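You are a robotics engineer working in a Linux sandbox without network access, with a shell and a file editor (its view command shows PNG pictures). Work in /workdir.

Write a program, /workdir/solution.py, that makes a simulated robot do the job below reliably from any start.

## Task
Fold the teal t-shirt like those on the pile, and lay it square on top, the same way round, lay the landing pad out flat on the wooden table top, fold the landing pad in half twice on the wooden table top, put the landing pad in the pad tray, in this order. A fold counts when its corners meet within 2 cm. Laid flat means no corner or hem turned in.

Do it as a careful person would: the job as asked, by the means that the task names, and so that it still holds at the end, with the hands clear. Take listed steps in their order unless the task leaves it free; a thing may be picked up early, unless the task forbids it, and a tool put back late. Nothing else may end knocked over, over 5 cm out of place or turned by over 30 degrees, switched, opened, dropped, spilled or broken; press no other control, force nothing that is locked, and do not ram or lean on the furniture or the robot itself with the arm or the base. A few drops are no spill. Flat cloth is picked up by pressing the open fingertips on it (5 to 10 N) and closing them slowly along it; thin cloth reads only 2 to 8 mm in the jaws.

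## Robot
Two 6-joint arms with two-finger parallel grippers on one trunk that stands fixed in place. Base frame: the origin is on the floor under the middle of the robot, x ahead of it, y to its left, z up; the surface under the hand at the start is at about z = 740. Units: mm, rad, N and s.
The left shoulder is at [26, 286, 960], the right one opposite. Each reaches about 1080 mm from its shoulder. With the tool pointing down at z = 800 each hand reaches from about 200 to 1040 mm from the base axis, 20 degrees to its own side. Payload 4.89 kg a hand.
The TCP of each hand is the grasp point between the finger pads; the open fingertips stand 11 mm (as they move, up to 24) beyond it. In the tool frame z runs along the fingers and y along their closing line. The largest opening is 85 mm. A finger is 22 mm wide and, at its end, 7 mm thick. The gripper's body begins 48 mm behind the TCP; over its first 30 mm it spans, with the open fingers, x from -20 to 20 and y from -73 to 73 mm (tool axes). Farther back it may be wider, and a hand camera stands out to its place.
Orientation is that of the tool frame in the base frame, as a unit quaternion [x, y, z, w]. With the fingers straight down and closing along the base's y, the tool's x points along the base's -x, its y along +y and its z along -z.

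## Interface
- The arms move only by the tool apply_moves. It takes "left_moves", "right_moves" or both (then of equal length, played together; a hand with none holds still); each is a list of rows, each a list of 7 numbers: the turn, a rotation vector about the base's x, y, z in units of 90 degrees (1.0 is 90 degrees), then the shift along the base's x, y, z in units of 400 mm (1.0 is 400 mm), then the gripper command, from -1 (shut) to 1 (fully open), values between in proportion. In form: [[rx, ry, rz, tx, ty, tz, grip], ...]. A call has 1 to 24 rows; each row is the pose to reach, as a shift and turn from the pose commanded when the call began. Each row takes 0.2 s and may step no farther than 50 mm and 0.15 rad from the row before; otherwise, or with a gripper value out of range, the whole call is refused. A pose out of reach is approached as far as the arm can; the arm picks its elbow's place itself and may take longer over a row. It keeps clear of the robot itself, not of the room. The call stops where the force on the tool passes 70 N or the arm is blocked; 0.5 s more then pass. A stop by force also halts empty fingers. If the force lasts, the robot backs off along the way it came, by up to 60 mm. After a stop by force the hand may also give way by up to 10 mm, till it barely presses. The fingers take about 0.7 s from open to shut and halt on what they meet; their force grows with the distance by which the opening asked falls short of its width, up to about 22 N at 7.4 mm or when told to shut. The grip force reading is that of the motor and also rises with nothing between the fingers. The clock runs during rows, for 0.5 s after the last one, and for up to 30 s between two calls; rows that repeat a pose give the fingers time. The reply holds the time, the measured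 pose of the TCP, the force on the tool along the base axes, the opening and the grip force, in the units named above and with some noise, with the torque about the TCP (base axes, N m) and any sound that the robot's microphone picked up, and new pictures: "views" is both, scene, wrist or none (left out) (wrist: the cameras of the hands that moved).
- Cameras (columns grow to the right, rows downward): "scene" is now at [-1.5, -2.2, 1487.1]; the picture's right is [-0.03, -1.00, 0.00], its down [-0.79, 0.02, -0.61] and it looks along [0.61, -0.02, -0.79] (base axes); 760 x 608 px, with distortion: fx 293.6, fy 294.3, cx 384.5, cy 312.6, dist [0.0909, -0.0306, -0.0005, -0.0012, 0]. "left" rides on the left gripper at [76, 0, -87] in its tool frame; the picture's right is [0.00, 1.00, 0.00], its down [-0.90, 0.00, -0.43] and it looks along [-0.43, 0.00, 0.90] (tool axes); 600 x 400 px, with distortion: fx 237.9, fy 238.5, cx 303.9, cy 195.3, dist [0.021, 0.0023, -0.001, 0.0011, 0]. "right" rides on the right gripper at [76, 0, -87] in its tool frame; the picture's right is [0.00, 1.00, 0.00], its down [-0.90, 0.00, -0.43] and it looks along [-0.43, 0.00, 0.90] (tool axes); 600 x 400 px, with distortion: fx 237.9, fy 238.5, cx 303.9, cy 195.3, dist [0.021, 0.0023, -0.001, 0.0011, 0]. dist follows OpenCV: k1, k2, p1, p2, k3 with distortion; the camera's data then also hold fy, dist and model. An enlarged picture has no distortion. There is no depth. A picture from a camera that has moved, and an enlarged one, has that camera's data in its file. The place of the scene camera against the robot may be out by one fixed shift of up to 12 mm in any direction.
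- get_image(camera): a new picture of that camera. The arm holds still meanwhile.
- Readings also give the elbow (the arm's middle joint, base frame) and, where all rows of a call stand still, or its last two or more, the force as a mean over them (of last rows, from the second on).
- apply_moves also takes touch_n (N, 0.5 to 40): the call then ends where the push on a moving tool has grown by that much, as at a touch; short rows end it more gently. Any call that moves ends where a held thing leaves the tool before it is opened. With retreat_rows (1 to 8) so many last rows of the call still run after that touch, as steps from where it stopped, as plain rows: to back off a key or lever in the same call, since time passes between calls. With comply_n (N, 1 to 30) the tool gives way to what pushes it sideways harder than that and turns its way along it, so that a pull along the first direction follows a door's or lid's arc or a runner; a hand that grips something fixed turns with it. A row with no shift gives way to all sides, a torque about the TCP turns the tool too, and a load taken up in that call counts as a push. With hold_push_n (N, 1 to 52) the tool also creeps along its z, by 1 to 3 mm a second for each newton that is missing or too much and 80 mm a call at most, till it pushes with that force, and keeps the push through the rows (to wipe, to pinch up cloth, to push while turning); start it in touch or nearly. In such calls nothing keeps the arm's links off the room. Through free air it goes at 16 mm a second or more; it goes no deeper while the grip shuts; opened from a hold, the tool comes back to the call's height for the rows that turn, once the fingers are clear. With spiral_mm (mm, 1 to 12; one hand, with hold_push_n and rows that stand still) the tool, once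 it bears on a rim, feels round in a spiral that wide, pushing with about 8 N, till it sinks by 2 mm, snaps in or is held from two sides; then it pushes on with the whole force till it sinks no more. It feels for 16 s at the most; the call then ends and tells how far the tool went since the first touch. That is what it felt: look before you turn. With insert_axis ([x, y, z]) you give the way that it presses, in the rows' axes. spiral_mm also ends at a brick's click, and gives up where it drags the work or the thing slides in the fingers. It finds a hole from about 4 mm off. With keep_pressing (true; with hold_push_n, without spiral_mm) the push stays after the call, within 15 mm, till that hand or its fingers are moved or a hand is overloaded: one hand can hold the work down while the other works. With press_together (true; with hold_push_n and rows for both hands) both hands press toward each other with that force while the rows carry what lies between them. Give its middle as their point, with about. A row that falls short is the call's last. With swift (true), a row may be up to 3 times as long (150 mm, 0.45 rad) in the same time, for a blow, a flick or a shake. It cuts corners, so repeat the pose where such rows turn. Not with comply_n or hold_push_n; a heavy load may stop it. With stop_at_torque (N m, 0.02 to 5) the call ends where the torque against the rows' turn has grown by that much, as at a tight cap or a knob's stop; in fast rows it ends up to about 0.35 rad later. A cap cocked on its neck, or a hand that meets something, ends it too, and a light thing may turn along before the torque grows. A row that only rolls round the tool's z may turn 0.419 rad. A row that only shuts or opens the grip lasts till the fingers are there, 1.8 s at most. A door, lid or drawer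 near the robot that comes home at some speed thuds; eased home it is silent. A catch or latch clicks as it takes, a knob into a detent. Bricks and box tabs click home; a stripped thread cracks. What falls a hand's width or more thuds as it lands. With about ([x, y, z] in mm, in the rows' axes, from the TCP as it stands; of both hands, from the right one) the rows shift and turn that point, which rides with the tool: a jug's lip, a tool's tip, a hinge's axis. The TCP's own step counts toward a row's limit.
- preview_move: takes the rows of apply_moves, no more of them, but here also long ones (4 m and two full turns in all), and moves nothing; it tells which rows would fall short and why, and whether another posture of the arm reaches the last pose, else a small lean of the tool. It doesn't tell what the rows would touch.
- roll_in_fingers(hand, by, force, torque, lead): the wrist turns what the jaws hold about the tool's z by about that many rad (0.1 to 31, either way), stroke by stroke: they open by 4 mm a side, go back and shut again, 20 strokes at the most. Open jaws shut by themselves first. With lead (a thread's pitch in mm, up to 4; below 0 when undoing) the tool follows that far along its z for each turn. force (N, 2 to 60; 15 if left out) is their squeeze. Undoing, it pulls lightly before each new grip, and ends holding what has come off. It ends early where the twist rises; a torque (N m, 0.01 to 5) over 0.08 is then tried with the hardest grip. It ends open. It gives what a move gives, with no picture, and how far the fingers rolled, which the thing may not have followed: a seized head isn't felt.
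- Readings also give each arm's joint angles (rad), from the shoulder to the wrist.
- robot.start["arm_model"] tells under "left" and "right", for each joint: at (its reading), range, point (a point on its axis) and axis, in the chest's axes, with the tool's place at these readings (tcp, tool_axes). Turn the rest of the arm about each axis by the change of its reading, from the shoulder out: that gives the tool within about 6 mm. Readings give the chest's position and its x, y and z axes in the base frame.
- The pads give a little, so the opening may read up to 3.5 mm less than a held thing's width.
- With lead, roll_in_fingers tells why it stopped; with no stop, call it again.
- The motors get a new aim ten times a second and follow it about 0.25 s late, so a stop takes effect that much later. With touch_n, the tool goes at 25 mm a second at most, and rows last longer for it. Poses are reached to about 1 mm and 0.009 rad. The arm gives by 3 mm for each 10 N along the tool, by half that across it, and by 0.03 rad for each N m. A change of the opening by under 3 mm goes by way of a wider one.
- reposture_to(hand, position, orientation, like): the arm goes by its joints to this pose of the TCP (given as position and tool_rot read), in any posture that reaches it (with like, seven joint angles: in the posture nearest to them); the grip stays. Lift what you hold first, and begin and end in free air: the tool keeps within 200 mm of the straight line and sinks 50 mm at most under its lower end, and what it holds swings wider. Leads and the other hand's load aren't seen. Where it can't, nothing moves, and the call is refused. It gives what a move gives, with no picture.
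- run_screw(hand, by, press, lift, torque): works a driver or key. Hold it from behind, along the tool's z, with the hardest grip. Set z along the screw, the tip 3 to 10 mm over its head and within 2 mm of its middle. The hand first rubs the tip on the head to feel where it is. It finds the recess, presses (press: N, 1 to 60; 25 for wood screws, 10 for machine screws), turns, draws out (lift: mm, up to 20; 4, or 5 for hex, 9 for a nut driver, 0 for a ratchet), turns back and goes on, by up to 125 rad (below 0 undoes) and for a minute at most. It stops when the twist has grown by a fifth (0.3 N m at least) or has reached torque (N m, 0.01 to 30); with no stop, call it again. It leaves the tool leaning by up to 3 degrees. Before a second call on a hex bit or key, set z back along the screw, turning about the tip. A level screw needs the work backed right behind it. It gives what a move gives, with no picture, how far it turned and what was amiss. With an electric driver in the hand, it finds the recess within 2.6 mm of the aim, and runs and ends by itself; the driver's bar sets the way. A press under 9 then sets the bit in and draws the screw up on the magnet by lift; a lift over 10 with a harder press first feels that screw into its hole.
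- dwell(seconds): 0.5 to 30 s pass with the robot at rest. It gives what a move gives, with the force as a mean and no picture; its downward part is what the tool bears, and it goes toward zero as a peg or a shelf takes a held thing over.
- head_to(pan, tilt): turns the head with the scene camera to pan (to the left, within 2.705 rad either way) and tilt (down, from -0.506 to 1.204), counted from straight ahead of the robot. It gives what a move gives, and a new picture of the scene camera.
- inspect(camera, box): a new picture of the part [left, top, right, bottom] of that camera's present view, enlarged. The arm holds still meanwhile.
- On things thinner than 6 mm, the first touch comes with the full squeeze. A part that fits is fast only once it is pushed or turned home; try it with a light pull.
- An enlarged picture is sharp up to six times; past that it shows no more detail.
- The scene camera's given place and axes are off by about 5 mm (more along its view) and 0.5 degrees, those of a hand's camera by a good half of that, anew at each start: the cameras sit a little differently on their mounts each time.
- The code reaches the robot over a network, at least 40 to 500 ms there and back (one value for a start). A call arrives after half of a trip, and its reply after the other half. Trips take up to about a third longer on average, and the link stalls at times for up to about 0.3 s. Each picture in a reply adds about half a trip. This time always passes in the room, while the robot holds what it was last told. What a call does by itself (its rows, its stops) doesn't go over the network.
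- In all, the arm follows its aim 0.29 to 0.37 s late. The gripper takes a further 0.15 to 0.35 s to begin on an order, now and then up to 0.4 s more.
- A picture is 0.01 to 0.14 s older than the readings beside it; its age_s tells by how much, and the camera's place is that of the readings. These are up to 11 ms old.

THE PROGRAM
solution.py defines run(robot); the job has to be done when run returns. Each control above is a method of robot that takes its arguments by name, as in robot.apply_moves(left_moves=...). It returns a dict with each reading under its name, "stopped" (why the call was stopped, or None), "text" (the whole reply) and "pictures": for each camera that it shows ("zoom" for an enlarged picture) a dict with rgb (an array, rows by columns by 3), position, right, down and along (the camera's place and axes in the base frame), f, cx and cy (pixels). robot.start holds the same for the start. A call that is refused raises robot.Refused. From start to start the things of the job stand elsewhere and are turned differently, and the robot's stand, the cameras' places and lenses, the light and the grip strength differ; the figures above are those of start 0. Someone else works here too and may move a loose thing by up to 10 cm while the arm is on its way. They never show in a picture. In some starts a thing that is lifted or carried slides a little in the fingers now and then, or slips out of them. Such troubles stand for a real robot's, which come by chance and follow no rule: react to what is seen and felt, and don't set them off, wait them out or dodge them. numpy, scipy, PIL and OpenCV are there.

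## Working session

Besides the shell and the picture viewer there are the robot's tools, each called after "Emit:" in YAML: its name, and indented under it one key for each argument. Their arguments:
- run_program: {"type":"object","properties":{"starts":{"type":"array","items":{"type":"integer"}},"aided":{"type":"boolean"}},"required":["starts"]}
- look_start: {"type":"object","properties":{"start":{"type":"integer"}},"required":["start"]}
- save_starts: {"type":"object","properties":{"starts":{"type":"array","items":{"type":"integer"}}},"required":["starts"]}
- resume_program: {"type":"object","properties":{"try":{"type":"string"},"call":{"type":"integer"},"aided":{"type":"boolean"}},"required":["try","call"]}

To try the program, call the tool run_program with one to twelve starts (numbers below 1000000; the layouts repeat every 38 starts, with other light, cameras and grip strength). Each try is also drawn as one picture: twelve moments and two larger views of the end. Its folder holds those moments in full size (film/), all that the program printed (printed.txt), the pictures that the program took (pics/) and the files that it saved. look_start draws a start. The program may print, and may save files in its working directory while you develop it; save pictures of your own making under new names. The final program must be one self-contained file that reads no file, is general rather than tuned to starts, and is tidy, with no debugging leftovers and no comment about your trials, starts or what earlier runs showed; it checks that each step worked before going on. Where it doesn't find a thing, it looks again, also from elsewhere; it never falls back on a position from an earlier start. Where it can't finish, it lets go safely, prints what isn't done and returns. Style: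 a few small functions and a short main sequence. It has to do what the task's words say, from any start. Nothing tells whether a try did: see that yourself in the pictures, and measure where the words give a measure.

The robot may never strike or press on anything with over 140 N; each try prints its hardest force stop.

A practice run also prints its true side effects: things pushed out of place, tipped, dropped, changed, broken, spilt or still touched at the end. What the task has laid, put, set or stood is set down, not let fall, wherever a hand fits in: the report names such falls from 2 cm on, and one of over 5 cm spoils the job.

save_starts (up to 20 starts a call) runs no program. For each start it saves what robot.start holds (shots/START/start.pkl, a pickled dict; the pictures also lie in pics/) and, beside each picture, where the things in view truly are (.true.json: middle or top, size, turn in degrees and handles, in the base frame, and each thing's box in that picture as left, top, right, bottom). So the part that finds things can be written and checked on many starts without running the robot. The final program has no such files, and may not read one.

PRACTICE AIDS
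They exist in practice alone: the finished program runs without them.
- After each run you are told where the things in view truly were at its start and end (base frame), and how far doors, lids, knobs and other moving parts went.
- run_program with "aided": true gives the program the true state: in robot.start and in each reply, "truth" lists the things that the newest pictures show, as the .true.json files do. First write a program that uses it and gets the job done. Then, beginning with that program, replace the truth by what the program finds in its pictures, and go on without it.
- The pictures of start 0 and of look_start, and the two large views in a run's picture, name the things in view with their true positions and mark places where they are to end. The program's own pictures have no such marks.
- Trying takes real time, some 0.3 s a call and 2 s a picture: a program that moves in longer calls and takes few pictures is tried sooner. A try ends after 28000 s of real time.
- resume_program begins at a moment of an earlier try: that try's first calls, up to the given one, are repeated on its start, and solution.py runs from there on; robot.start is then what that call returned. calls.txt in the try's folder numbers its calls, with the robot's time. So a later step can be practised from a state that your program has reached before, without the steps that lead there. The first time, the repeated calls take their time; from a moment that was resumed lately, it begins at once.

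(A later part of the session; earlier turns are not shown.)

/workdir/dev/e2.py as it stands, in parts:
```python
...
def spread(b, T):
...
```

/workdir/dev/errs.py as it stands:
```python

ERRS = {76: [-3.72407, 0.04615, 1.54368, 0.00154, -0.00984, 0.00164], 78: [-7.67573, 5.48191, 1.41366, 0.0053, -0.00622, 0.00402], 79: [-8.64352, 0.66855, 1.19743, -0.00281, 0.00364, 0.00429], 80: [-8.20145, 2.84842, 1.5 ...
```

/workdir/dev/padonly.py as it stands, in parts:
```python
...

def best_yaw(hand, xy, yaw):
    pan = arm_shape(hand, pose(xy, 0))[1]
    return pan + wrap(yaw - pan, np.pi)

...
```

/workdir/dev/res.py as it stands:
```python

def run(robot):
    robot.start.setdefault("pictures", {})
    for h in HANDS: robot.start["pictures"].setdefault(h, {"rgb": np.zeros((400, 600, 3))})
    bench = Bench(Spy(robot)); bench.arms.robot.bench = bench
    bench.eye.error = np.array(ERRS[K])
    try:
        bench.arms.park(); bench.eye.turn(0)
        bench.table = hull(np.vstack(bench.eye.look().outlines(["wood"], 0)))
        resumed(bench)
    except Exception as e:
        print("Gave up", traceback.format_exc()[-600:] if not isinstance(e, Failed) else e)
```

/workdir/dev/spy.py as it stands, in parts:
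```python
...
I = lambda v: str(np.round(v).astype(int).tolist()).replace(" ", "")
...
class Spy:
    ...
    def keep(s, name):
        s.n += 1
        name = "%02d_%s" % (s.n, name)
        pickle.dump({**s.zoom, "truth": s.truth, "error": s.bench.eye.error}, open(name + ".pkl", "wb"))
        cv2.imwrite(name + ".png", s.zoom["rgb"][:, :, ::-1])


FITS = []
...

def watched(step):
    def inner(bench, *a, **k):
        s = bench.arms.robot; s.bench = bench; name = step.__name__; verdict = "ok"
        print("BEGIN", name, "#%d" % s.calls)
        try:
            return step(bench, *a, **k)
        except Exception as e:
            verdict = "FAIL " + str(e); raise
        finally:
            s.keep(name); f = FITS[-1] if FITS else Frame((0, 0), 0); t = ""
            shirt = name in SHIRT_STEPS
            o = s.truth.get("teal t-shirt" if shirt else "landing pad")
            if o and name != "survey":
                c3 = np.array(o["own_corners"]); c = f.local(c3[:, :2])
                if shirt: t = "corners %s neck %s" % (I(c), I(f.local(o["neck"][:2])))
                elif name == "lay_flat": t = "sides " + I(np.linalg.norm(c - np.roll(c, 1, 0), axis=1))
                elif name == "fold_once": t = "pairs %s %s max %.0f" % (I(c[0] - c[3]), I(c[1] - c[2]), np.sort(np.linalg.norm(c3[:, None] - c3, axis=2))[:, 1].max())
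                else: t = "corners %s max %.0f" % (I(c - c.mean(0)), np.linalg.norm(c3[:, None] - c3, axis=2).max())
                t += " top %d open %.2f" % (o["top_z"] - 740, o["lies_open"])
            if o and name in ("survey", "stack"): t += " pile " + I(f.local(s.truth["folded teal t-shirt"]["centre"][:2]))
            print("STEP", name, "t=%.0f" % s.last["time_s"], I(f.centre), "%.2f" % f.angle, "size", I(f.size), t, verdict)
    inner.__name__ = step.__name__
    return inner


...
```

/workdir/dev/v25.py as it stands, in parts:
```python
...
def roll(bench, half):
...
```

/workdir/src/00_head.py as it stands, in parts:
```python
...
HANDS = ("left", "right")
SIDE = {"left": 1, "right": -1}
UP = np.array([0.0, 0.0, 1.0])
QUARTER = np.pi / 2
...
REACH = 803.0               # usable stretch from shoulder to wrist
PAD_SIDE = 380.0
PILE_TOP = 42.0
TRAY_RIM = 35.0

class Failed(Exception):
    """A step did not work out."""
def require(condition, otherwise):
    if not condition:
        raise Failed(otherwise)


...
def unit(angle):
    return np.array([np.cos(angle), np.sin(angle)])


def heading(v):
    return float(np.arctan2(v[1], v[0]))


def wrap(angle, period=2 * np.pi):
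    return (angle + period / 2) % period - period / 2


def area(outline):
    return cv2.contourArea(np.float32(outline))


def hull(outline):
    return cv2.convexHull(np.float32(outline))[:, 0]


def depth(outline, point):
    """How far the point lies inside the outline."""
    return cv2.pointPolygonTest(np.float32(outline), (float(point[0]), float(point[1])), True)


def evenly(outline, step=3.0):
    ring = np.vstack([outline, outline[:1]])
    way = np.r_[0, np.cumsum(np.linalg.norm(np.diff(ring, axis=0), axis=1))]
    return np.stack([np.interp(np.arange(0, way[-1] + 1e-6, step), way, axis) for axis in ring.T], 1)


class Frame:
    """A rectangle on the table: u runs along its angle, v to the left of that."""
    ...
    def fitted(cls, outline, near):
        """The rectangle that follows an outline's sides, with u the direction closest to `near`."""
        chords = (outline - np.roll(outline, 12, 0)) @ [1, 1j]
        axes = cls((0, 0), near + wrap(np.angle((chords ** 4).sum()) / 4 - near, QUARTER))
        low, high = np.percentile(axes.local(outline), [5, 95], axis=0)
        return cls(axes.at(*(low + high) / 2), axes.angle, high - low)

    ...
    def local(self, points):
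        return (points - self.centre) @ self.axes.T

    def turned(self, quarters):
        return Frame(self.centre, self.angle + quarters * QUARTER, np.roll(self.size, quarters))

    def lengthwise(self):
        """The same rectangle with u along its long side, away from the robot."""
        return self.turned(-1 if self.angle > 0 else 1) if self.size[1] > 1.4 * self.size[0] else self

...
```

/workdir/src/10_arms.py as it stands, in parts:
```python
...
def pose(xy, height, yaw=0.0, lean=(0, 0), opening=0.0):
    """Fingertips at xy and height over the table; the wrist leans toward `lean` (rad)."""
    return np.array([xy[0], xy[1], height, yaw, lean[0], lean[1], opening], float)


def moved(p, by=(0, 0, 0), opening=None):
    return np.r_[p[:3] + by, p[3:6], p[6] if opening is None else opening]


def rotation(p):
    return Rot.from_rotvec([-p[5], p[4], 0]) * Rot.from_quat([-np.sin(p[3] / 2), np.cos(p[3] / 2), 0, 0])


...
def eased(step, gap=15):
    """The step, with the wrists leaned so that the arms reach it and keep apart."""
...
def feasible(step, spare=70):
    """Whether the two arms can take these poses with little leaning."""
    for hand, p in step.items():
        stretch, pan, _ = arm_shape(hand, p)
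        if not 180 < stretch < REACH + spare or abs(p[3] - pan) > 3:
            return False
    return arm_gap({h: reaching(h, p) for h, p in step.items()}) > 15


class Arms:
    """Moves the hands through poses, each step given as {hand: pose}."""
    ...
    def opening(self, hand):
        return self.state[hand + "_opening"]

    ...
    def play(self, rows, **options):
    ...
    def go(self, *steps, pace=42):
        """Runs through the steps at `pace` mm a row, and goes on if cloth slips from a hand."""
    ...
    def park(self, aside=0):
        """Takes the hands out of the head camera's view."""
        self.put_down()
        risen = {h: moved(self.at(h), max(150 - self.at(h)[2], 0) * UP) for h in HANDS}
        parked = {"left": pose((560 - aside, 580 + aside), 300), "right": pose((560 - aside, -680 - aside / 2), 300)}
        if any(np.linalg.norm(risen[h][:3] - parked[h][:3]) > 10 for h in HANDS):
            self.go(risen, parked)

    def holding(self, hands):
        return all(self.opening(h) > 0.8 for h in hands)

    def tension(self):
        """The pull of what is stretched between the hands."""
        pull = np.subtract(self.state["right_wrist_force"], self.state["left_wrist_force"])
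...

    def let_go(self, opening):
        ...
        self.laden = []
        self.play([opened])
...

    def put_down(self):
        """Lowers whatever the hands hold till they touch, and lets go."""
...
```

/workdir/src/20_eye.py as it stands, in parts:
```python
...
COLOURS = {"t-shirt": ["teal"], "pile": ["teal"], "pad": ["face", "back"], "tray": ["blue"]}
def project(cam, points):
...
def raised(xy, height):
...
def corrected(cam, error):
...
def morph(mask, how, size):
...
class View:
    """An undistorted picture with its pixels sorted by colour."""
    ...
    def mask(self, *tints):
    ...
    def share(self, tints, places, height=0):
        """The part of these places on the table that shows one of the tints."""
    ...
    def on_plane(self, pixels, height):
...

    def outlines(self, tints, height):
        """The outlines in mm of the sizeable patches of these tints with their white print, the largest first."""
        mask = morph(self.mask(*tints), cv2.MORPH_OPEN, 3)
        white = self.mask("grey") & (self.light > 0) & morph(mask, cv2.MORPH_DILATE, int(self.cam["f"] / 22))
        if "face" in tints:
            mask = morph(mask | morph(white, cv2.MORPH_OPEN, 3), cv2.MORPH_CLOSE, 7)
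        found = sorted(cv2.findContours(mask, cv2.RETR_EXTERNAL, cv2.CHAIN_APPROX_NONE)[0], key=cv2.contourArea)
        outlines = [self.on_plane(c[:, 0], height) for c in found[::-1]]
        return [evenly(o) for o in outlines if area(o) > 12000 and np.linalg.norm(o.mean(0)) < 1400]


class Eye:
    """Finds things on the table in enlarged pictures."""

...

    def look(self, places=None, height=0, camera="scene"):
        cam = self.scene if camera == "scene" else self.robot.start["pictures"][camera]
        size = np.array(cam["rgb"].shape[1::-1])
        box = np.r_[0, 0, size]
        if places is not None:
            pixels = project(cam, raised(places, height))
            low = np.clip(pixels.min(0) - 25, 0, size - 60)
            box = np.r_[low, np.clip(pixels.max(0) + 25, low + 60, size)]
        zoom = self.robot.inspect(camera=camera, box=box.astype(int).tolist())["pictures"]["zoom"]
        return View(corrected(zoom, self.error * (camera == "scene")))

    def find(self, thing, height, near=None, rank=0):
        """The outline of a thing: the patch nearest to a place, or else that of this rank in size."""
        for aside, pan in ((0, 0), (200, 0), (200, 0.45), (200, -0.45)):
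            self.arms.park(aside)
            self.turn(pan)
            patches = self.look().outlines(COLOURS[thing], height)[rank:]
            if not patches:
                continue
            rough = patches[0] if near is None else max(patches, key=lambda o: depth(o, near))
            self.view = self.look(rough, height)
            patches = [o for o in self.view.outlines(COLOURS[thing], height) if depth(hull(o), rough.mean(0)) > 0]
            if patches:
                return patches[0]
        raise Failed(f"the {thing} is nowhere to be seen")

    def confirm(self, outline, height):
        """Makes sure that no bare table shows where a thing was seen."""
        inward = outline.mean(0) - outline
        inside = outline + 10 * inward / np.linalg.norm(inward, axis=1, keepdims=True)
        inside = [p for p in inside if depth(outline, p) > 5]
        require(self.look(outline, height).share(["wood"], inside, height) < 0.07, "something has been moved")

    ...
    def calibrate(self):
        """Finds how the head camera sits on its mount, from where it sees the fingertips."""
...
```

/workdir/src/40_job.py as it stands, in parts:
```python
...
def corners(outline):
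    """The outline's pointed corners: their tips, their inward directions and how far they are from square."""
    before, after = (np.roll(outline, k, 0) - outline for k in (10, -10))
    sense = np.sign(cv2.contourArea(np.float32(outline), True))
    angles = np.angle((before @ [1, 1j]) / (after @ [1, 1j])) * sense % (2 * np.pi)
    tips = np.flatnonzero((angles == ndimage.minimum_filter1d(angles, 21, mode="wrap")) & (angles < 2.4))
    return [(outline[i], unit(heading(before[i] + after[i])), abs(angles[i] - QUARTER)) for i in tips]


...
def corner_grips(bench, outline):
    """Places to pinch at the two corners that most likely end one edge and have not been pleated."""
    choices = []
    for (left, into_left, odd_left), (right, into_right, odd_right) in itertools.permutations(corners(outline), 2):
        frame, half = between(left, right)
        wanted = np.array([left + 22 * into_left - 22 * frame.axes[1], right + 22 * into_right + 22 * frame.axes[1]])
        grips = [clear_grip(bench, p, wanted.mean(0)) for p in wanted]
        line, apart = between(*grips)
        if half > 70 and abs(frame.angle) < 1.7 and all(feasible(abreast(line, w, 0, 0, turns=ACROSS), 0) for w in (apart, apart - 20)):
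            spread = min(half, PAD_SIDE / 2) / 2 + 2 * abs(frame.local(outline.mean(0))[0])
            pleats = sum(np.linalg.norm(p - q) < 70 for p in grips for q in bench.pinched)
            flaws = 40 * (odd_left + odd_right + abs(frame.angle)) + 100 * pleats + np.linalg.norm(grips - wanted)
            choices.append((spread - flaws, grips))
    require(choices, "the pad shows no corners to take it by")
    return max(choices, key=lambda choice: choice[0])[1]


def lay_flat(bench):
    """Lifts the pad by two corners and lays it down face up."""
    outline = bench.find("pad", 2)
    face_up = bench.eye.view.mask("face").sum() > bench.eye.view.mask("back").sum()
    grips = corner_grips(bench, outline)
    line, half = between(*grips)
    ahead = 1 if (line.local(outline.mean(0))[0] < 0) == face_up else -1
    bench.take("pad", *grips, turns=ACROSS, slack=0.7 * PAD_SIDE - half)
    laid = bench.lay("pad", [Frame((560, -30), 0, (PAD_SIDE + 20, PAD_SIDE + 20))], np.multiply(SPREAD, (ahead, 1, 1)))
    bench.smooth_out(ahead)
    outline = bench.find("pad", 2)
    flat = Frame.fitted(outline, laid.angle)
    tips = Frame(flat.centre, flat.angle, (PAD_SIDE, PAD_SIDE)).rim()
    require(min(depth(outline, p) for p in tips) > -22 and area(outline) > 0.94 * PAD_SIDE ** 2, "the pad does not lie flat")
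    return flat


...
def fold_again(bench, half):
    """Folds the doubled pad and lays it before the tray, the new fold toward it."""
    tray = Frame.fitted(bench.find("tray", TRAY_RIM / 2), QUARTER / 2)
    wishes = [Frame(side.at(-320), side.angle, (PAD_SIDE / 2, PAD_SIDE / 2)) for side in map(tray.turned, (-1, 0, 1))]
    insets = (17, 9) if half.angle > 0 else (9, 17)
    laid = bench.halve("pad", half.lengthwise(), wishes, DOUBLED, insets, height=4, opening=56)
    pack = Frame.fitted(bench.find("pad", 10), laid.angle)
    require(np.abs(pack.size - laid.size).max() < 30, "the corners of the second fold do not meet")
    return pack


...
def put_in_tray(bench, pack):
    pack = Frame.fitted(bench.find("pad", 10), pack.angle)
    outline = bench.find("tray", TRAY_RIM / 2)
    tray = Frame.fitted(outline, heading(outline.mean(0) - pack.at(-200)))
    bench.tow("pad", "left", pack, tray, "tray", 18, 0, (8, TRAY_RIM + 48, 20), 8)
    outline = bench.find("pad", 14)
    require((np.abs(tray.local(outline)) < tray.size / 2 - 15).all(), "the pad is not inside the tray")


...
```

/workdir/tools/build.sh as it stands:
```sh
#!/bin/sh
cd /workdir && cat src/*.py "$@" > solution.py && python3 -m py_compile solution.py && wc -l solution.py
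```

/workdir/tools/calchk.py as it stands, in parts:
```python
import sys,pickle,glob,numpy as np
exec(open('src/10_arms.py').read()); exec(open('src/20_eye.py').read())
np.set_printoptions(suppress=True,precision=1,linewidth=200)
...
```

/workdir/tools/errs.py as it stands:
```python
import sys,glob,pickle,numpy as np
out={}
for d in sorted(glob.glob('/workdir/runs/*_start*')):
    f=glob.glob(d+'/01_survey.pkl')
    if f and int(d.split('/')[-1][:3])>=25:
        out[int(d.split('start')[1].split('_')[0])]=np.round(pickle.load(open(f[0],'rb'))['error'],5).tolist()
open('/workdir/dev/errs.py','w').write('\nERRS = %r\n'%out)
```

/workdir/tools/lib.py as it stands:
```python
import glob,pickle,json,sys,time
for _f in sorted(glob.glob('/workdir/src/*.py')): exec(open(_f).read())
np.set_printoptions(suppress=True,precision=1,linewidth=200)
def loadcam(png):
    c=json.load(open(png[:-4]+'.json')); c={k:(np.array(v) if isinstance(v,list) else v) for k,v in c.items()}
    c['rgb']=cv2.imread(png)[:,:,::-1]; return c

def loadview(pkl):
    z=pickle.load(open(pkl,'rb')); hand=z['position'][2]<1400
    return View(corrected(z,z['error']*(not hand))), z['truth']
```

View /workdir/my/m.png

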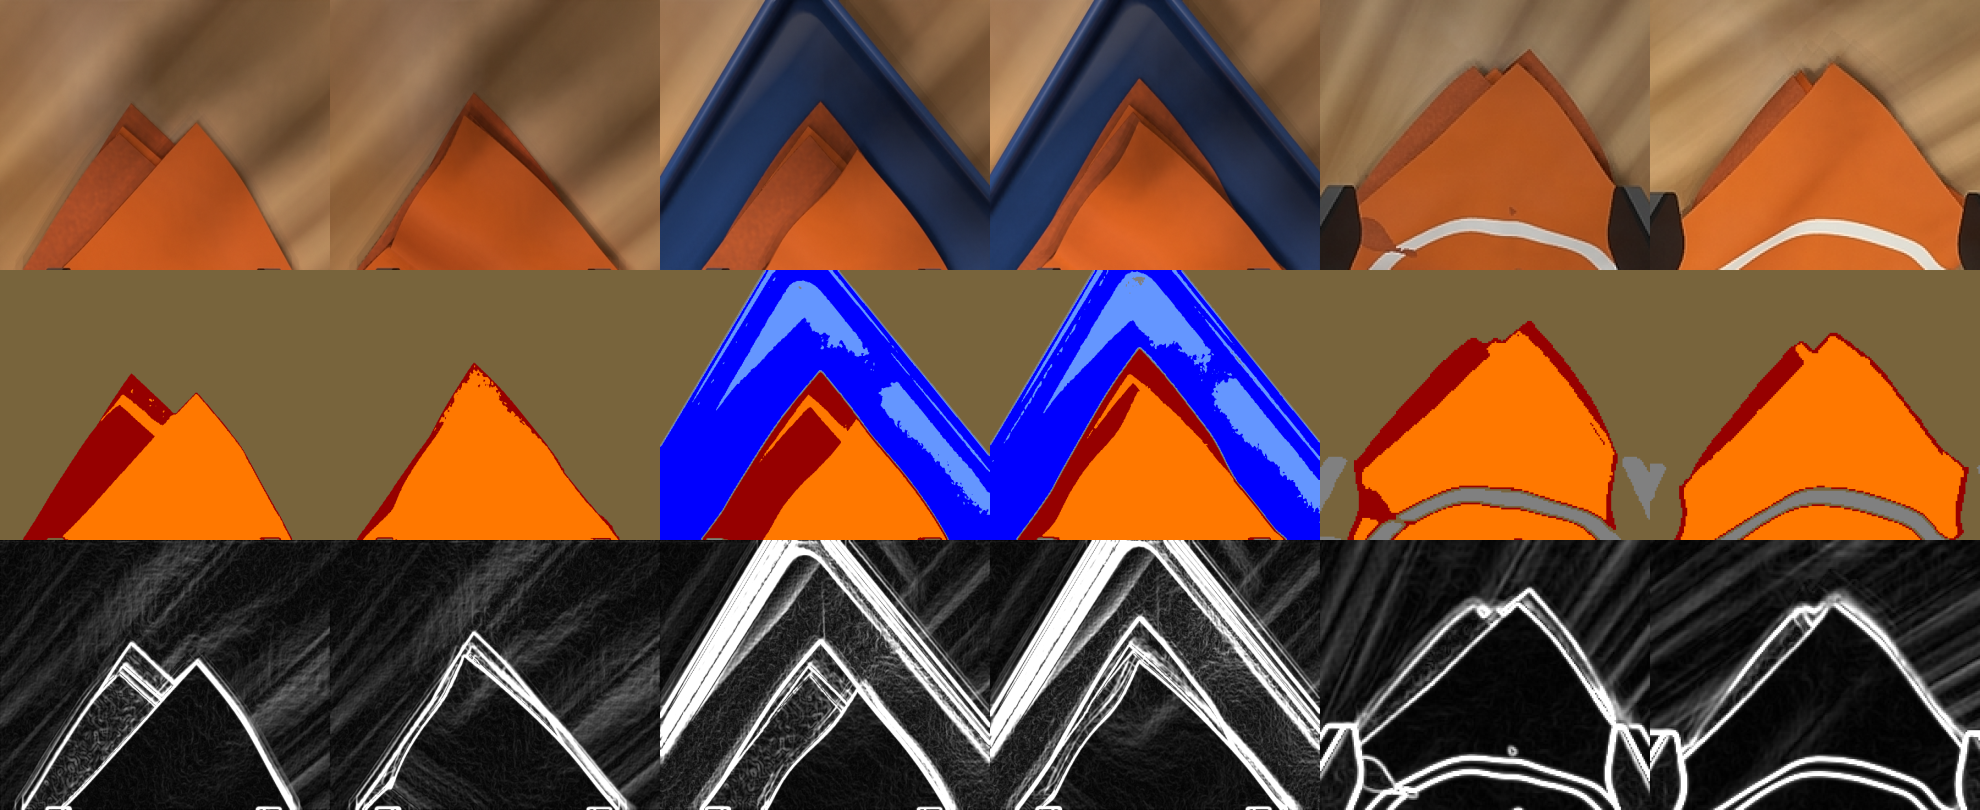

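```bash
cd /workdir && rm -rf old/src1 && cp -r src old/src1 && python3 - <<'E'
import re
def sub(path, a, b):
    s=open(path).read(); assert s.count(a)==1,(path,a,s.count(a)); open(path,'w').write(s.replace(a,b))
A='src/10_arms.py'
sub(A,'if not 180 < stretch < REACH + spare or','if not 180 < stretch < REACH + spare + 0.2 * p[2] or')
sub(A,'risen = {h: moved(self.at(h), max(150 - self.at(h)[2], 0) * UP) for h in HANDS}','risen = {h: pose(p, max(p[2], 150), p[3]) for h, p in zip(HANDS, map(self.at, HANDS))}')
sub(A,'def rotation(p):','''def shortfall(opening):
    """How far open fingertips stay short of shut ones."""
    return 13 * (opening / 85) ** 2.3


def rotation(p):''')
Y='src/20_eye.py'
sub(Y,'''    def outlines(self, tints, height):
        """The outlines in mm of the sizeable patches of these tints with their white print, the largest first."""
''','''    def traced(self, mask, height, least):
        """The outlines in mm of a mask's patches of at least that area, the largest first."""
        found = sorted(cv2.findContours(mask, cv2.RETR_EXTERNAL, cv2.CHAIN_APPROX_NONE)[0], key=cv2.contourArea)
        outlines = [self.on_plane(c[:, 0], height) for c in found[::-1]]
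        return [evenly(o) for o in outlines if area(o) > least and np.linalg.norm(o.mean(0)) < 1400]

    def outlines(self, tints, height, least=12000):
        """The outlines of the patches of these tints with their white print."""
''')
sub(Y,'''cv2.MORPH_CLOSE, 7)
        found = sorted(cv2.findContours(mask, cv2.RETR_EXTERNAL, cv2.CHAIN_APPROX_NONE)[0], key=cv2.contourArea)
        outlines = [self.on_plane(c[:, 0], height) for c in found[::-1]]
        return [evenly(o) for o in outlines if area(o) > 12000 and np.linalg.norm(o.mean(0)) < 1400]
''','''cv2.MORPH_CLOSE, 7)
        return self.traced(mask, height, least)

    def layers(self, height):
        """The outlines of the stretches of the pad's face that no edge crosses."""
        edges = ndimage.gaussian_gradient_magnitude(self.logs[..., 0], 0.8) > 5.5 / self.cam["f"]
        return self.traced(morph(self.mask("face") & ~edges, cv2.MORPH_OPEN, 7), height, 300)
''')
sub(Y,'''    def look(self, places=None, height=0, camera="scene"):
        cam = self.scene if camera == "scene" else self.robot.start["pictures"][camera]
        size = np.array(cam["rgb"].shape[1::-1])
        box = np.r_[0, 0, size]
        if places is not None:
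            pixels = project(cam, raised(places, height))
            low = np.clip(pixels.min(0) - 25, 0, size - 60)
            box = np.r_[low, np.clip(pixels.max(0) + 25, low + 60, size)]
        zoom = self.robot.inspect(camera=camera, box=box.astype(int).tolist())["pictures"]["zoom"]
        return View(corrected(zoom, self.error * (camera == "scene")))
''','''    def look(self, places=None, height=0):
        size = np.array(self.scene["rgb"].shape[1::-1])
        box = np.r_[0, 0, size]
        if places is not None:
            pixels = project(self.scene, raised(places, height))
            low = np.clip(pixels.min(0) - 25, 0, size - 60)
            box = np.r_[low, np.clip(pixels.max(0) + 25, low + 60, size)]
        zoom = self.robot.inspect(camera="scene", box=box.astype(int).tolist())["pictures"]["zoom"]
        return View(corrected(zoom, self.error))

    def from_hand(self, hand, box=(0, 0, 600, 400)):
        return View(self.robot.inspect(camera=hand, box=list(box))["pictures"]["zoom"])
''')
sub(Y,'''            patches = self.look().outlines(COLOURS[thing], height)[rank:]
''','''            patches = self.look().outlines(COLOURS[thing], height)[rank:]
            patches = [o for o in patches if near is None or depth(o, near) > -90]
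''')
sub(Y,'''        require(self.look(outline, height).share(["wood"], inside, height) < 0.07, "something has been moved")''',
'''        require(self.look(outline, height).share(["wood"], inside, height) < 0.11, "something has been moved")''')
E
cat > src/30_cloth.py <<'E'
# ---------------------------------------------------------------- handling cloth

# Ways to lay hanging cloth down: (u, height, lean along u, v) of the hands, in the frame that the cloth is to fill
SIDES_UNDER = [(120, 345, 0, 0), (-75, 151, 0, 0), (70, 14, 0.6, 0)]
HEM_UNDER = [(130, 205, 0, 0), (120, 195, 0, 0), (-95, 25, -0.6, 0)]
SPREAD = [(-220, 460, 0, 0), (-215, 350, 0, 0), (119, 45, 0, 0), (159, 12, 0, 0)]
DOUBLED = [(-150, 210, 0, 25), (-85, 160, 0, 25), (-10, 85, 0.3, 13), (75, 11, 0.6, 0)]
QUARTERED = np.multiply(DOUBLED, (1, 1, 1, 0))
# Ways to draw a pack into its place: (u, height) of the hand, counted from where it belongs
ONTO_PILE = [(-110, PILE_TOP + 58), (-22, PILE_TOP + 52), (-2, PILE_TOP + 20)]
INTO_TRAY = [(-136, TRAY_RIM + 37), (-41, TRAY_RIM + 10), (14, 12)]
# Turns of the two hands that make their jaws close along u, or across it
ALONG, ACROSS = (-QUARTER, QUARTER), (0, 0)


def abreast(frame, half, u, height, lean=0.0, v=0.0, turns=ALONG, opening=0.0):
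    """Both hands side by side in a frame, leaning apart if they are close."""
    splay = np.interp(half, (90, 130), (0.2, 0)) * abs(np.sin(turns[0]))
    return {h: pose(frame.at(u, v + SIDE[h] * half), height, frame.angle + turn, (lean, SIDE[h] * splay) @ frame.axes, opening)
            for h, turn in zip(HANDS, turns)}


def between(left, right):
    """The frame and the half distance of two hands at these places."""
    return Frame((left + right) / 2, wrap(heading(left - right) - QUARTER)), np.linalg.norm(left - right) / 2


class Bench:
    """The robot at its table."""

    def __init__(self, robot):
        self.arms = Arms(robot)
        self.eye = Eye(robot, self.arms)
        self.table, self.seen, self.pinched = None, {}, []

    def find(self, thing, height, near=None, rank=0):
        self.seen[thing] = self.eye.find(thing, height, near, rank)
        return self.seen[thing]

    def room(self, thing, wishes, steps):
        """The frame nearest to one of the wishes that is free for a thing and lets the arms run steps(frame)."""
        others = [hull(o) for name, o in self.seen.items() if name != thing]
        shifts = itertools.product(range(-300, 301, 30), range(-510, 511, 30), range(-300, 301, 75))
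        for margin, (x, y, turn), wish in itertools.product((25, 0), sorted(shifts, key=np.linalg.norm), wishes):
            frame = Frame(wish.centre + (x, y), wish.angle + turn / 500, wish.size)
            if (all(depth(self.table, p) > margin and all(depth(o, p) < -10 - margin for o in others) for p in frame.rim())
                    and all(map(feasible, steps(frame)))):
                return frame
        raise Failed(f"there is no room for the {thing}")

    def approach(self, thing, grips):
        """Brings the hands over their places, and makes sure that the thing is still there."""
        self.arms.go(*({h: moved(p, z * UP) for h, p in grips.items()} for z in (130, 65)))
        self.eye.confirm(self.seen[thing], min(p[2] for p in grips.values()))

    def pinch(self, grips, inward=(0, 0), push=7.5):
        """Presses the open fingers on the cloth and shuts them, the hands giving way by `inward`."""
        arms = self.arms
        self.pinched = [p[:2] for p in grips.values()]
        arms.go({h: moved(p, rotation(p).apply(shortfall(p[6]) * UP)) for h, p in grips.items()}, pace=25)
        now, arms.laden = {h: arms.at(h) for h in grips}, list(grips)
        arms.play([{h: moved(p, SIDE[h] * part * np.r_[inward, 0], p[6] * (1 - part)) for h, p in now.items()}
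                   for part in ((0, 0, 0.33, 0.67, 1, 1, 1) if any(inward) else (0, 0, 1, 1))], hold_push_n=push)
        arms.play([{h: moved(arms.at(h), 1.5 * UP) for h in grips}] * 3)
        require(arms.holding(grips), "a pinch missed the cloth")

    def unpinch(self, opening, height):
        """Sets the fingertips on the table and opens them along it, which takes the pleat out."""
        now = {h: self.arms.at(h) for h in self.arms.laden}
        self.arms.go(*({h: moved(p, (height - shortfall(o) - p[2]) * UP, o) for h, p in now.items()}
                       for o in (0, 0, opening / 2, opening, opening + 10)), pace=8)
        self.arms.let_go(opening + 10)

    def wipe(self, thing, start, end, push=6):
        """Presses shut fingers on the cloth and slides it along the table."""
        self.approach(thing, start)
        self.arms.go(start, pace=25)
        start, end = eased(start), eased(end)
        self.arms.play([{h: p + (end[h] - p) * part for h, p in start.items()}
                        for part in np.r_[0, 0, np.linspace(0, 1, 14)]], hold_push_n=push)
        self.arms.go({h: moved(self.arms.at(h), 50 * UP) for h in end})

    def take(self, thing, left, right, height=2, turns=ALONG, slack=15):
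        """Pinches cloth at two places, raises it a little and draws it taut."""
        frame, half = between(left, right)
        inward = 20 if turns == ACROSS else 0
        grips = abreast(frame, half, 0, height, turns=turns, opening=48)
        self.approach(thing, grips)
        self.pinch(grips, -inward * frame.axes[1])
        half -= inward
        for half in np.arange(half, half + slack + 1, 3 if slack < 20 else 6):
            self.arms.go(*[abreast(frame, half, 0, 60, turns=turns)] * 4)
            require(self.arms.holding(HANDS), f"the {thing} slipped out")
            if self.arms.tension() > 2:
                break

    def lay(self, thing, wishes, way):
        """Lifts what both hands hold till it hangs, and lays it down near one of the wishes."""
        here, half = between(*(self.arms.at(h)[:2] for h in HANDS))
        half -= max(self.arms.tension() - 4, 0) / 1.5
        turns = [self.arms.at(h)[3] - here.angle for h in HANDS]

        def steps(frame):
            return [abreast(frame, half, *point, turns) for point in way]
        frame = self.room(thing, wishes, lambda f: steps(f) + [abreast(f.lengthwise(), f.size.min() / 2 - 20, 0, 0)])
        first, *rest = steps(frame)
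        halfway = Frame((3 * here.centre + frame.at(way[0][0])) / 4, (3 * here.angle + frame.angle) / 4)
        self.arms.go(abreast(halfway, half, 0, way[0][1], turns=turns), *[first] * 5, pace=28)
        self.arms.go(*rest, pace=18 if way[0][1] < 300 else 22)
        self.pinched = [p[:2] for p in rest[-1].values()]
        return frame

    def smooth_out(self, ahead):
        """Undoes the pleats of two pinches: the fingers open on the table while the hands move apart."""
        frame, half = between(*(self.arms.at(h)[:2] for h in HANDS))
        self.arms.go(abreast(frame, half, 0, 2, turns=ACROSS), pace=10)
        self.arms.play([eased(abreast(frame, half + 27 * part, ahead * u, 2 - 4 * part ** 2, turns=ACROSS, opening=54 * part))
                        for part, u in zip((0, 0, 0.2, 0.4, 0.6, 0.8, 1, 1, 1, 1), (0,) * 7 + (7, 14, 21))], hold_push_n=5)
        self.arms.let_go(54)

    def tow(self, hand, pack, goal, onto, way):
        """Draws the folded cloth that a hand holds from the frame `pack` up into the frame `goal`."""
        held = self.arms.at(hand)

        def at(frame, ahead, height):
            return {hand: pose(frame.at(*pack.local(held[:2]) + (ahead, 0)), height, held[3] + frame.angle - pack.angle)}
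        run_up = np.clip(-goal.local(pack.centre)[0] - 40, 140, 240)
        self.arms.go(at(pack, 5, held[2] + 47), at(goal, -run_up, way[0][1]), pace=18)
        require(self.arms.holding([hand]), "the cloth slipped out")
        self.eye.confirm(self.seen[onto], 20)
        self.arms.go(*(at(goal, *point) for point in way), pace=16)
        self.arms.let_go(30)


E
cat > src/40_shirt.py <<'E'
# ---------------------------------------------------------------- the t-shirt

def survey(bench):
    bench.eye.calibrate()
    bench.arms.park()
    wood = bench.eye.look().outlines(["wood"], 0)
    require(wood, "the table is nowhere to be seen")
    bench.table = hull(np.vstack(wood))
    bench.find("tray", TRAY_RIM - 10)
    bench.find("pad", 2)
    bench.find("pile", PILE_TOP / 2, rank=1)
    return from_above(bench, PILE_TOP - 8)


def from_above(bench, height):
    """The frame of what tops the pile, as the right hand's camera sees it."""
    middle = bench.seen["pile"].mean(0)
    bench.arms.go({"right": pose(middle + (25, 0), 290, 0, (0.1, 0), 85)})
    patches = bench.eye.from_hand("right").outlines(COLOURS["pile"], height)
    require(patches, "the pile is nowhere to be seen")
    return Frame.fitted(max(patches, key=lambda o: depth(o, middle)), 0)


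def fold_sides(bench, pile):
    """Lifts the shirt by its left fold line and lays it down with both sides underneath."""
    outline = bench.find("t-shirt", 3)
    shirt = Frame.fitted(outline, pile.angle)
    hem = -shirt.size[0] / 2
    line = shirt.edges(outline, hem + 100).mean() + 0.45 * pile.size[1]
    shoulder, hem = shirt.turned(-1).edges(outline, -line)
    bench.take("t-shirt", shirt.at(hem + 16, line), shirt.at(shoulder - 18, line), 4, (-QUARTER, -QUARTER))
    wish = Frame(shirt.at(30, -40), 0.87, (pile.size[1], shoulder - hem))
    laid = bench.lay("t-shirt", [wish], SIDES_UNDER)
    bench.arms.let_go(26)
    strip = Frame.fitted(bench.find("t-shirt", 10, laid.centre), laid.angle - QUARTER)
    require(abs(strip.size[1] - pile.size[1]) < 45 and strip.size[0] > 1.7 * pile.size[0], "the shirt's sides are not folded")
    return strip


def fold_across(bench, strip, pile):
    """Lifts the strip by its middle and lays it beside the pile, the hem under the neck."""
    outline = bench.find("t-shirt", 10, strip.centre)
    strip = Frame.fitted(outline, strip.angle)
    left, right = strip.edges(outline, 0)
    bench.take("t-shirt", strip.at(0, left - 20), strip.at(0, right + 20), 8, slack=0)
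    laid = bench.lay("t-shirt", [Frame(pile.at(0, 340), pile.angle, pile.size)], HEM_UNDER)
    bench.arms.let_go(26)
    pack = Frame.fitted(bench.find("t-shirt", 16, laid.centre), laid.angle)
    require(np.abs(pack.size - pile.size).max() < 45, "the shirt is not folded across")
    return pack


def stack(bench, pack, pile):
    bench.find("pile", PILE_TOP / 2, pile.centre)
    pack = Frame.fitted(bench.find("t-shirt", 16, pack.centre), pack.angle)
    pile = from_above(bench, PILE_TOP - 8)
    grip = {"right": pose(pack.at(0, 38 - pack.size[1] / 2), 14, pack.angle, opening=56)}
    bench.approach("t-shirt", grip)
    bench.pinch(grip)
    bench.tow("right", pack.turned(-1), pile.turned(-1), "pile", ONTO_PILE)
    bench.arms.park()
    top = from_above(bench, PILE_TOP + 16)
    require(np.linalg.norm(top.centre - pile.centre) < 30 and (top.size < pile.size + 45).all(), "the shirt is not square on the pile")
    del bench.seen["t-shirt"]


E
cat > src/50_flat.py <<'E'
# ---------------------------------------------------------------- laying the landing pad out

def corners(outline):
    """The outline's pointed corners: their tips, their inward directions and how far they are from square."""
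    before, after = (np.roll(outline, k, 0) - outline for k in (10, -10))
    sense = np.sign(cv2.contourArea(np.float32(outline), True))
    angles = np.angle((before @ [1, 1j]) / (after @ [1, 1j])) * sense % (2 * np.pi)
    tips = np.flatnonzero((angles == ndimage.minimum_filter1d(angles, 21, mode="wrap")) & (angles < 2.4))
    return [(outline[i], unit(heading(before[i] + after[i])), abs(angles[i] - QUARTER)) for i in tips]


def farthest(outline, angle):
    return outline[np.argmax(outline @ unit(angle))]


def in_the_clear(bench, place):
    return depth(bench.table, place) > 25 and depth(bench.seen["tray"], place) < -50


def open_space(bench):
    return bench.room("pad", [Frame((560, -30), 0, (PAD_SIDE + 20, PAD_SIDE + 20))], lambda frame: [])


def draw_in(bench, outline):
    """Slides the pad by its leading part toward the open table."""
    way = heading(open_space(bench).centre - outline.mean(0))
    place = farthest(outline, way)
    place = place + 50 * unit(heading(outline.mean(0) - place))
    hand = "left" if place[1] > 0 else "right"
    bench.wipe("pad", {hand: pose(place, 3)}, {hand: pose(place + 130 * unit(way), 3)})


def corner_grips(bench, outline):
    """Places to pinch at the two corners that most likely end one edge and have not been pleated."""
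    choices = []
    for (left, into_left, odd_left), (right, into_right, odd_right) in itertools.permutations(corners(outline), 2):
        frame, half = between(left, right)
        grips = [left + 22 * into_left - 22 * frame.axes[1], right + 22 * into_right + 22 * frame.axes[1]]
        line, apart = between(*grips)
        if half > 70 and abs(frame.angle) < 1 and all(feasible(abreast(line, w, 0, 0, turns=ACROSS), 0) for w in (apart, apart - 20)):
            body = frame.local(outline.mean(0))[0]
            pleats = sum(np.linalg.norm(p - q) < 70 for p in grips for q in bench.pinched)
            cramped = sum(not in_the_clear(bench, p) for p in grips)
            flaws = 40 * (odd_left + odd_right + abs(frame.angle) + cramped) + 100 * pleats + 20 * (body > 0)
            choices.append((min(half, PAD_SIDE / 2) / 2 + 2 * abs(body) - flaws, grips))
    return max(choices, key=lambda choice: choice[0])[1] if choices else []


def hang_out(bench):
    """Lifts the pad by two corners and lays it down face up."""
    outline = bench.find("pad", 2)
    grips = corner_grips(bench, outline)
    if not (grips and all(in_the_clear(bench, p) for p in grips)):
        draw_in(bench, outline)
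        raise Failed("the pad's corners were not free")
    face_up = bench.eye.view.mask("face").sum() > bench.eye.view.mask("back").sum()
    line, half = between(*grips)
    ahead = 1 if (line.local(outline.mean(0))[0] < 0) == face_up else -1
    bench.take("pad", *grips, turns=ACROSS, slack=0.7 * PAD_SIDE - half)
    laid = bench.lay("pad", [Frame((560, -30), 0, (PAD_SIDE + 20, PAD_SIDE + 20))], np.multiply(SPREAD, (ahead, 1, 1, 1)))
    bench.smooth_out(ahead)
    return laid


def stretch(bench, outline, flat, angle):
    """Strokes the pad out toward the two corners that lie at this angle and opposite."""
    tips = [farthest(outline, angle), farthest(outline, angle + np.pi)]
    line, half = between(*tips)
    bench.wipe("pad", abreast(line, half - 45, 0, 3, turns=ACROSS), abreast(line, 0.7 * PAD_SIDE, 0, 3, turns=ACROSS))


def lay_flat(bench):
    flat = attempt(4, hang_out, bench)
    for strokes in range(4):
        outline = bench.find("pad", 2)
        flat = Frame.fitted(outline, flat.angle)
        rim = Frame(flat.centre, flat.angle, (PAD_SIDE, PAD_SIDE)).rim()
        worst = min(rim, key=lambda p: depth(outline, p))
        if depth(outline, worst) > -20 and area(outline) > 0.95 * PAD_SIDE ** 2:
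            return flat
        require(strokes < 3, "the pad does not lie flat")
        stretch(bench, outline, flat, flat.angle + QUARTER * (1 - np.sign(flat.local(worst).prod()) / 2))


def shake_out(bench):
    """Lifts the pad by the top layer of one of its own corners, far from the print, till all folds fall open."""
    outline = bench.find("pad", 4)

    def printed(corner):
        around = [p for p in corner[0] + np.mgrid[-100:101:5, -100:101:5].reshape(2, -1).T if depth(outline, p) > 5]
        return bench.eye.view.share(["grey"], around, 4) + 0.03 * corner[2] + (not in_the_clear(bench, corner[0] + 42 * corner[1]))
    require(corners(outline), "the pad shows no corner")
    tip, inward, _ = min(corners(outline), key=printed)
    require(in_the_clear(bench, tip + 42 * inward), "the pad's corners are not free")
    grip = {"left": pose(tip + 42 * inward, 4, wrap(heading(inward), np.pi), opening=46)}
    bench.approach("pad", grip)
    bench.pinch(grip)
    space = open_space(bench)
    bench.arms.go({"left": moved(grip["left"], 250 * UP, 0)}, {"left": pose(space.at(-120, 170), 580, -0.8)}, pace=30)
    bench.arms.go({"left": pose(space.at(-130, 150), 470, -0.8)}, {"left": pose(space.at(160, -160), 20, -0.8)}, pace=22)
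    bench.unpinch(46, 3)


E
cat > src/60_fold.py <<'E'
# ---------------------------------------------------------------- folding the landing pad

def corner_stack(bench, stack, floor):
    """The top layer's corner and the corners that show beside it, in the frame `stack`, whose u points out of the pad."""
    bench.arms.go({"left": pose(stack.at(-35), 80, wrap(stack.angle - np.pi), opening=60)}, pace=30)
    view = bench.eye.from_hand("left", (200, 70, 410, 228))
    layers, whole = view.layers(floor + 5), view.outlines(COLOURS["pad"], floor + 2, 500)
    require(layers and whole, "the pad's corners are not where they were")
    top = stack.local(farthest(layers[0], stack.angle)) + (4, 0)
    tips = [stack.local(tip) for tip, inward, _ in corners(evenly(whole[0], 0.6)) if inward @ stack.axes[0] < -0.6]
    return top, [tip for tip in tips if np.linalg.norm(tip - top) > 5 and tip[0] > -30]


def even_corners(bench, angle, floor=0, enough=13):
    """Shifts the top layer till the corners that lie at this angle from the pad's middle meet."""
    stack = Frame(farthest(bench.find("pad", floor + 3), angle), angle)
    yaw = wrap(angle - np.pi)
    bench.arms.go({"left": pose(stack.at(-35), 140, yaw, opening=60)})
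    for shifts in range(5):
        top, others = corner_stack(bench, stack, floor)
        apart = max(np.linalg.norm(a - b) for a in others + [top] for b in others + [top])
        shift = np.mean(others or [top], 0) - (4, 0) - top
        if apart < enough or np.linalg.norm(shift) < 6 or shifts == 4:
            return apart
        bench.pinch({"left": pose(stack.at(*top - (42, 0)), floor + 8, yaw, opening=44)}, push=5)
        bench.arms.go(*({"left": pose(stack.at(*top - (42, 0) + part * shift), floor + 18, yaw)} for part in (0, 0.7)), pace=8)
        bench.unpinch(44, floor + 7)


def fold_once(bench, flat):
    """Lifts the pad by its middle, lays it down doubled and rolls the fold flat at both ends."""
    outline = bench.find("pad", 2)
    flat = Frame.fitted(outline, flat.angle)
    left, right = flat.edges(outline, 0)
    bench.take("pad", flat.at(-5, left - 17), flat.at(1, right + 17))
    laid = bench.lay("pad", [Frame((545, 10), -0.7, (PAD_SIDE / 2, PAD_SIDE))], DOUBLED)
    bench.arms.let_go(26)
    half = Frame.fitted(bench.find("pad", 5), laid.angle)
    fold = half.size[0] / 2
    bench.arms.go(abreast(half, 150, fold - 35, 120), abreast(half, 150, fold - 35, 6), pace=30)
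    bench.arms.go(abreast(half, 150, fold + 5, 6), abreast(half, 150, fold + 15, 50), pace=6)
    return Frame.fitted(bench.find("pad", 5), laid.angle)


def take_doubled(bench, half, tries):
    """Pinches the doubled pad across its middle, the left hand where the lower layer shows beside the upper one."""
    arms, lean = bench.arms, 0.12
    outline = bench.find("pad", 5)
    frame = Frame.fitted(outline, half.angle + QUARTER)
    left, right = frame.edges(outline, 0)
    edge = Frame(frame.at(next(tries), left), frame.angle)
    arms.go(*({"left": pose(edge.at(0, v), z, frame.angle - QUARTER, lean * frame.axes[1], 56)} for v, z in ((-11, 130), (-31, 60))))
    view = bench.eye.from_hand("left")
    places = [edge.at(u, v) for u in range(-35, 36, 5) for v in np.arange(-50, 30, 0.5)]
    lower, upper = (80 * view.share(tints, places, 2) - 50 for tints in (["face", "back", "grey"], ["face", "grey"]))
    require(abs(lower) < 15, "something has been moved")
    on_edge = pose(edge.at(0, min(upper + 8, lower - 3) + HEEL - 11), 3, frame.angle - QUARTER, lean * frame.axes[1], 56)
    line, apart = between(on_edge[:2], frame.at(0, right + 6))
    grips = {**abreast(line, apart, 0, 4, opening=56), "left": on_edge}
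    bench.approach("pad", grips)
    bench.pinch(grips)
    lifted = {h: moved(p, 14 * UP, 0) for h, p in grips.items()}
    arms.go(*[lifted] * 3, pace=12)
    if arms.opening("left") < 3.3 or not arms.holding(HANDS):
        arms.go({**lifted, "left": moved(lifted["left"], np.r_[min(lower - upper - 13, 0) * frame.axes[1], 0])})
        bench.unpinch(56, 4)
        raise Failed("a layer of the pad was missed")
    arms.go(abreast(line, apart, 0, 60))


def fold_again(bench, half):
    """Folds the doubled pad and lays it before the tray, the new fold toward it."""
    tray = Frame.fitted(bench.find("tray", TRAY_RIM - 10), QUARTER / 2)
    attempt(6, take_doubled, bench, half, itertools.cycle((0, 3, -2)))
    wishes = [Frame(side.at(-310), side.angle, (PAD_SIDE / 2, PAD_SIDE / 2)) for side in map(tray.turned, (-1, 0, 1))]
    laid = bench.lay("pad", wishes, QUARTERED)
    bench.arms.let_go(26)
    return Frame.fitted(bench.find("pad", 10), laid.angle)


def fold_pad(bench, first):
    if not next(first, False):
        attempt(3, shake_out, bench)
    half = attempt(3, fold_once, bench, attempt(4, lay_flat, bench))
    require(np.abs(half.size - (PAD_SIDE / 2, PAD_SIDE)).max() < 25, "the first fold came out askew")
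    for turn in (1.5, 2.5):
        require(attempt(3, even_corners, bench, half.angle + turn * QUARTER, 0, 19) < MEET, "the first fold's corners do not meet")
    pack = fold_again(bench, half)
    require(np.abs(pack.size - PAD_SIDE / 2).max() < 28, "the second fold came out askew")
    require(attempt(3, even_corners, bench, pack.angle + 1.5 * QUARTER) < MEET, "the second fold's corners do not meet")
    return pack


def put_in_tray(bench, pack):
    outline = bench.find("pad", 10)
    pack = Frame.fitted(outline, pack.angle)
    tray = Frame.fitted(bench.find("tray", TRAY_RIM - 10), heading(bench.seen["tray"].mean(0) - pack.at(-200)))
    fold = pack.turned(-1).edges(outline, -14)[0]
    grip = {"left": pose(pack.at(fold - 10, 14), 8, wrap(pack.angle + QUARTER - 0.3, np.pi) + 0.3, opening=52)}
    bench.approach("pad", grip)
    bench.pinch(grip, -24 * pack.axes[0])
    bench.tow("left", pack, Frame(tray.at(0, -10), tray.angle), "tray", INTO_TRAY)
    require((np.abs(tray.local(bench.find("pad", 14))) < tray.size / 2 - 5).all(), "the pad is not inside the tray")
    return tray


HEEL = 0


E
cat > src/70_job.py <<'E'
# ---------------------------------------------------------------- the job

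def attempt(tries, step, bench, *known):
    """Repeats a step till it works; after a failure the hands first set down what they hold."""
    for left in reversed(range(tries)):
        try:
            return step(bench, *known)
        except (Failed, bench.arms.robot.Refused) as why:
            print(f"{step.__name__}: {why}")
            bench.arms.put_down()
            require(left, why)


def run(robot):
    bench = Bench(robot)
    to_do = ["fold the t-shirt", "lay it on the pile", "lay out and fold the landing pad", "put it in the tray"]
    try:
        pile = attempt(2, survey, bench)
        strip = attempt(3, fold_sides, bench, pile)
        shirt = attempt(3, fold_across, bench, strip, pile)
        to_do.pop(0)
        attempt(3, stack, bench, shirt, pile)
        to_do.pop(0)
        pad = attempt(4, fold_pad, bench, iter([True]))
        to_do.pop(0)
        tray = attempt(3, put_in_tray, bench, pad)
        apart = attempt(3, even_corners, bench, tray.angle + 1.5 * QUARTER, TRAY_FLOOR)
        bench.arms.park()
        require(apart < MEET, "the corners do not meet in the tray")
        print("The job is done.")
    except (Failed, robot.Refused) as why:
        print(f"Gave up, as {why}. Not done: {', '.join(to_do)}.")
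E
rm src/40_job.py
sed -i 's/^TRAY_RIM = 35.0/TRAY_RIM = 35.0\nTRAY_FLOOR = 4.0\nMEET = 20.0                 # corners this close count as meeting/' src/00_head.py
python3 - <<'E'
s=open('/workdir/dev/spy.py').read()
i=s.index('def watched(step):')
s=s[:i]+'''def spread(c3):
    d = np.linalg.norm(c3[:, None] - c3, axis=2)
    return d.max() if d.max() < 250 else np.sort(d)[:, 1].max()


def watched(step):
    def inner(bench, *a, **k):
        s = bench.arms.robot; s.bench = bench; name = step.__name__; verdict = "ok"; out = None
        print("BEGIN", name, "#%d" % s.calls)
        try:
            out = step(bench, *a, **k)
            return out
        except Exception as e:
            verdict = "FAIL " + str(e); raise
        finally:
            if name in ("stretch", "hang_out", "shake_out") and verdict == "ok": Frame.fitted(bench.find("pad", 2), 0)
            if name != "even_corners": s.keep(name)
            f = FITS[-1] if FITS else Frame((0, 0), 0); t = ""
            shirt = name in SHIRT_STEPS
            o = s.truth.get("teal t-shirt" if shirt else "landing pad")
            if name == "corner_stack": f = a[0]; t = "seen %s %s " % (I(out[0]), I(out[1])) if out else ""
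            if name == "even_corners" and out is not None: t = "apart %.0f " % out
            if o and name != "survey":
                c3 = np.array(o["own_corners"]); c = f.local(c3[:, :2])
                if shirt: t = "corners %s neck %s" % (I(c), I(f.local(o["neck"][:2])))
                elif name in ("lay_flat", "stretch", "hang_out", "shake_out"): t = "sides " + I(np.linalg.norm(c - np.roll(c, 1, 0), axis=1)) + " diag " + I(np.linalg.norm(c[:2] - c[2:], axis=1)) + " turn %.1f" % heading((c3[3] - c3[0])[:2])
                elif name == "fold_once": t = "pairs %s %s max %.0f" % (I(c[0] - c[3]), I(c[1] - c[2]), spread(c3))
                elif name == "corner_stack": t += "true %s z %s max %.0f" % (I(c[np.abs(c).max(1) < 80]), I(c3[:, 2] - 740), spread(c3))
                elif name == "take_doubled": t = "centres top %.1f bottom %.1f" % (c[:2, 0].mean(), c[2:, 0].mean())
                else: t += "corners %s max %.0f" % (I(c - c.mean(0)), spread(c3))
                t += " top %d open %.2f" % (o["top_z"] - 740, o["lies_open"])
            if o and name in ("survey", "stack"): t += " pile " + I(f.local(s.truth["folded teal t-shirt"]["centre"][:2]))
            print("STEP", name, "t=%.0f" % s.last["time_s"], I(f.centre), "%.2f" % f.angle, "size", I(f.size), t, verdict)
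    inner.__name__ = step.__name__
    return inner


SHIRT_STEPS = ("survey", "fold_sides", "fold_across", "stack")
for _n in SHIRT_STEPS + ("hang_out", "stretch", "shake_out", "lay_flat", "fold_once", "take_doubled", "fold_again", "corner_stack", "even_corners", "put_in_tray"): globals()[_n] = watched(globals()[_n])
_run = run
def run(robot):
    try: _run(Spy(robot))
    except Exception: print("Gave up", traceback.format_exc()[-700:])
'''
open('/workdir/dev/spy.py','w').write(s)
s=open('/workdir/dev/padonly.py').read()
s=s[:s.index('def best_yaw')]+'''
def trial(bench, first=True):
    pad = attempt(1, fold_pad, bench, iter([first]))
    tray = attempt(2, put_in_tray, bench, pad)
    attempt(2, even_corners, bench, tray.angle + 1.5 * QUARTER, TRAY_FLOOR)
    bench.find("pad", 10); bench.arms.robot.keep("end")
'''
open('/workdir/dev/padonly.py','w').write(s)
E
cat > tools/rb.sh <<'E'
#!/bin/sh
cd /workdir && tools/build.sh dev/spy.py dev/padonly.py dev/errs.py dev/res.py "$@"; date
E
cat > dev/x.py <<'E'

def resumed(bench):
    bench.find("tray", 25)
    even_corners(bench, 0.1 + 1.5 * QUARTER)
    trial(bench, False)
E
cat > /tmp/a.py <<'E'
exec(open('/workdir/tools/lib.py').read())
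for f,fl in zip(sorted(glob.glob('runs/028*/*_left.pkl')),(0,0,4,4)):
    v,t=loadview(f); c=np.array(t['landing pad']['own_corners'])[:,:2]
    class B: pass
    b=B(); b.arms=b.eye=b; b.go=lambda *a,**k:0; b.from_hand=lambda *a:v
    st=Frame(c[0],0.07+1.5*QUARTER); print(corner_stack(b,st,fl), st.local(c).round().tolist())
E
python3 /tmp/a.py; tools/rb.sh dev/x.py
```

```text
(array([ -3. , -33.7]), [array([ 1.3, -0.8])]) [[0.0, 0.0], [-7.0, -33.0], [-12.0, 6.0], [-9.0, 4.0]]
(array([-4.6,  3.9]), [array([ 1.5, -0.2])]) [[0.0, 0.0], [-7.0, 5.0], [-8.0, 1.0], [-9.0, 4.0]]
(array([-16.2, -18. ]), [array([ 1.5, -0.3])]) [[0.0, 0.0], [-18.0, -17.0], [-12.0, 6.0], [-9.0, 7.0]]
(array([-12.6,  -0.1]), [array([ 1.2, -0.1])]) [[0.0, 0.0], [-14.0, 1.0], [-12.0, 4.0], [-10.0, 6.0]]
1031 solution.py
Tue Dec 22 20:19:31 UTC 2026
```

```bash
cd /workdir && sed -i 's/stack.angle)) + (4, 0)/stack.angle)) + (3, 0)/' src/60_fold.py
tools/rb.sh dev/x.py
```

```text
1031 solution.py
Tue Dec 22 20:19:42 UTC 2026
```

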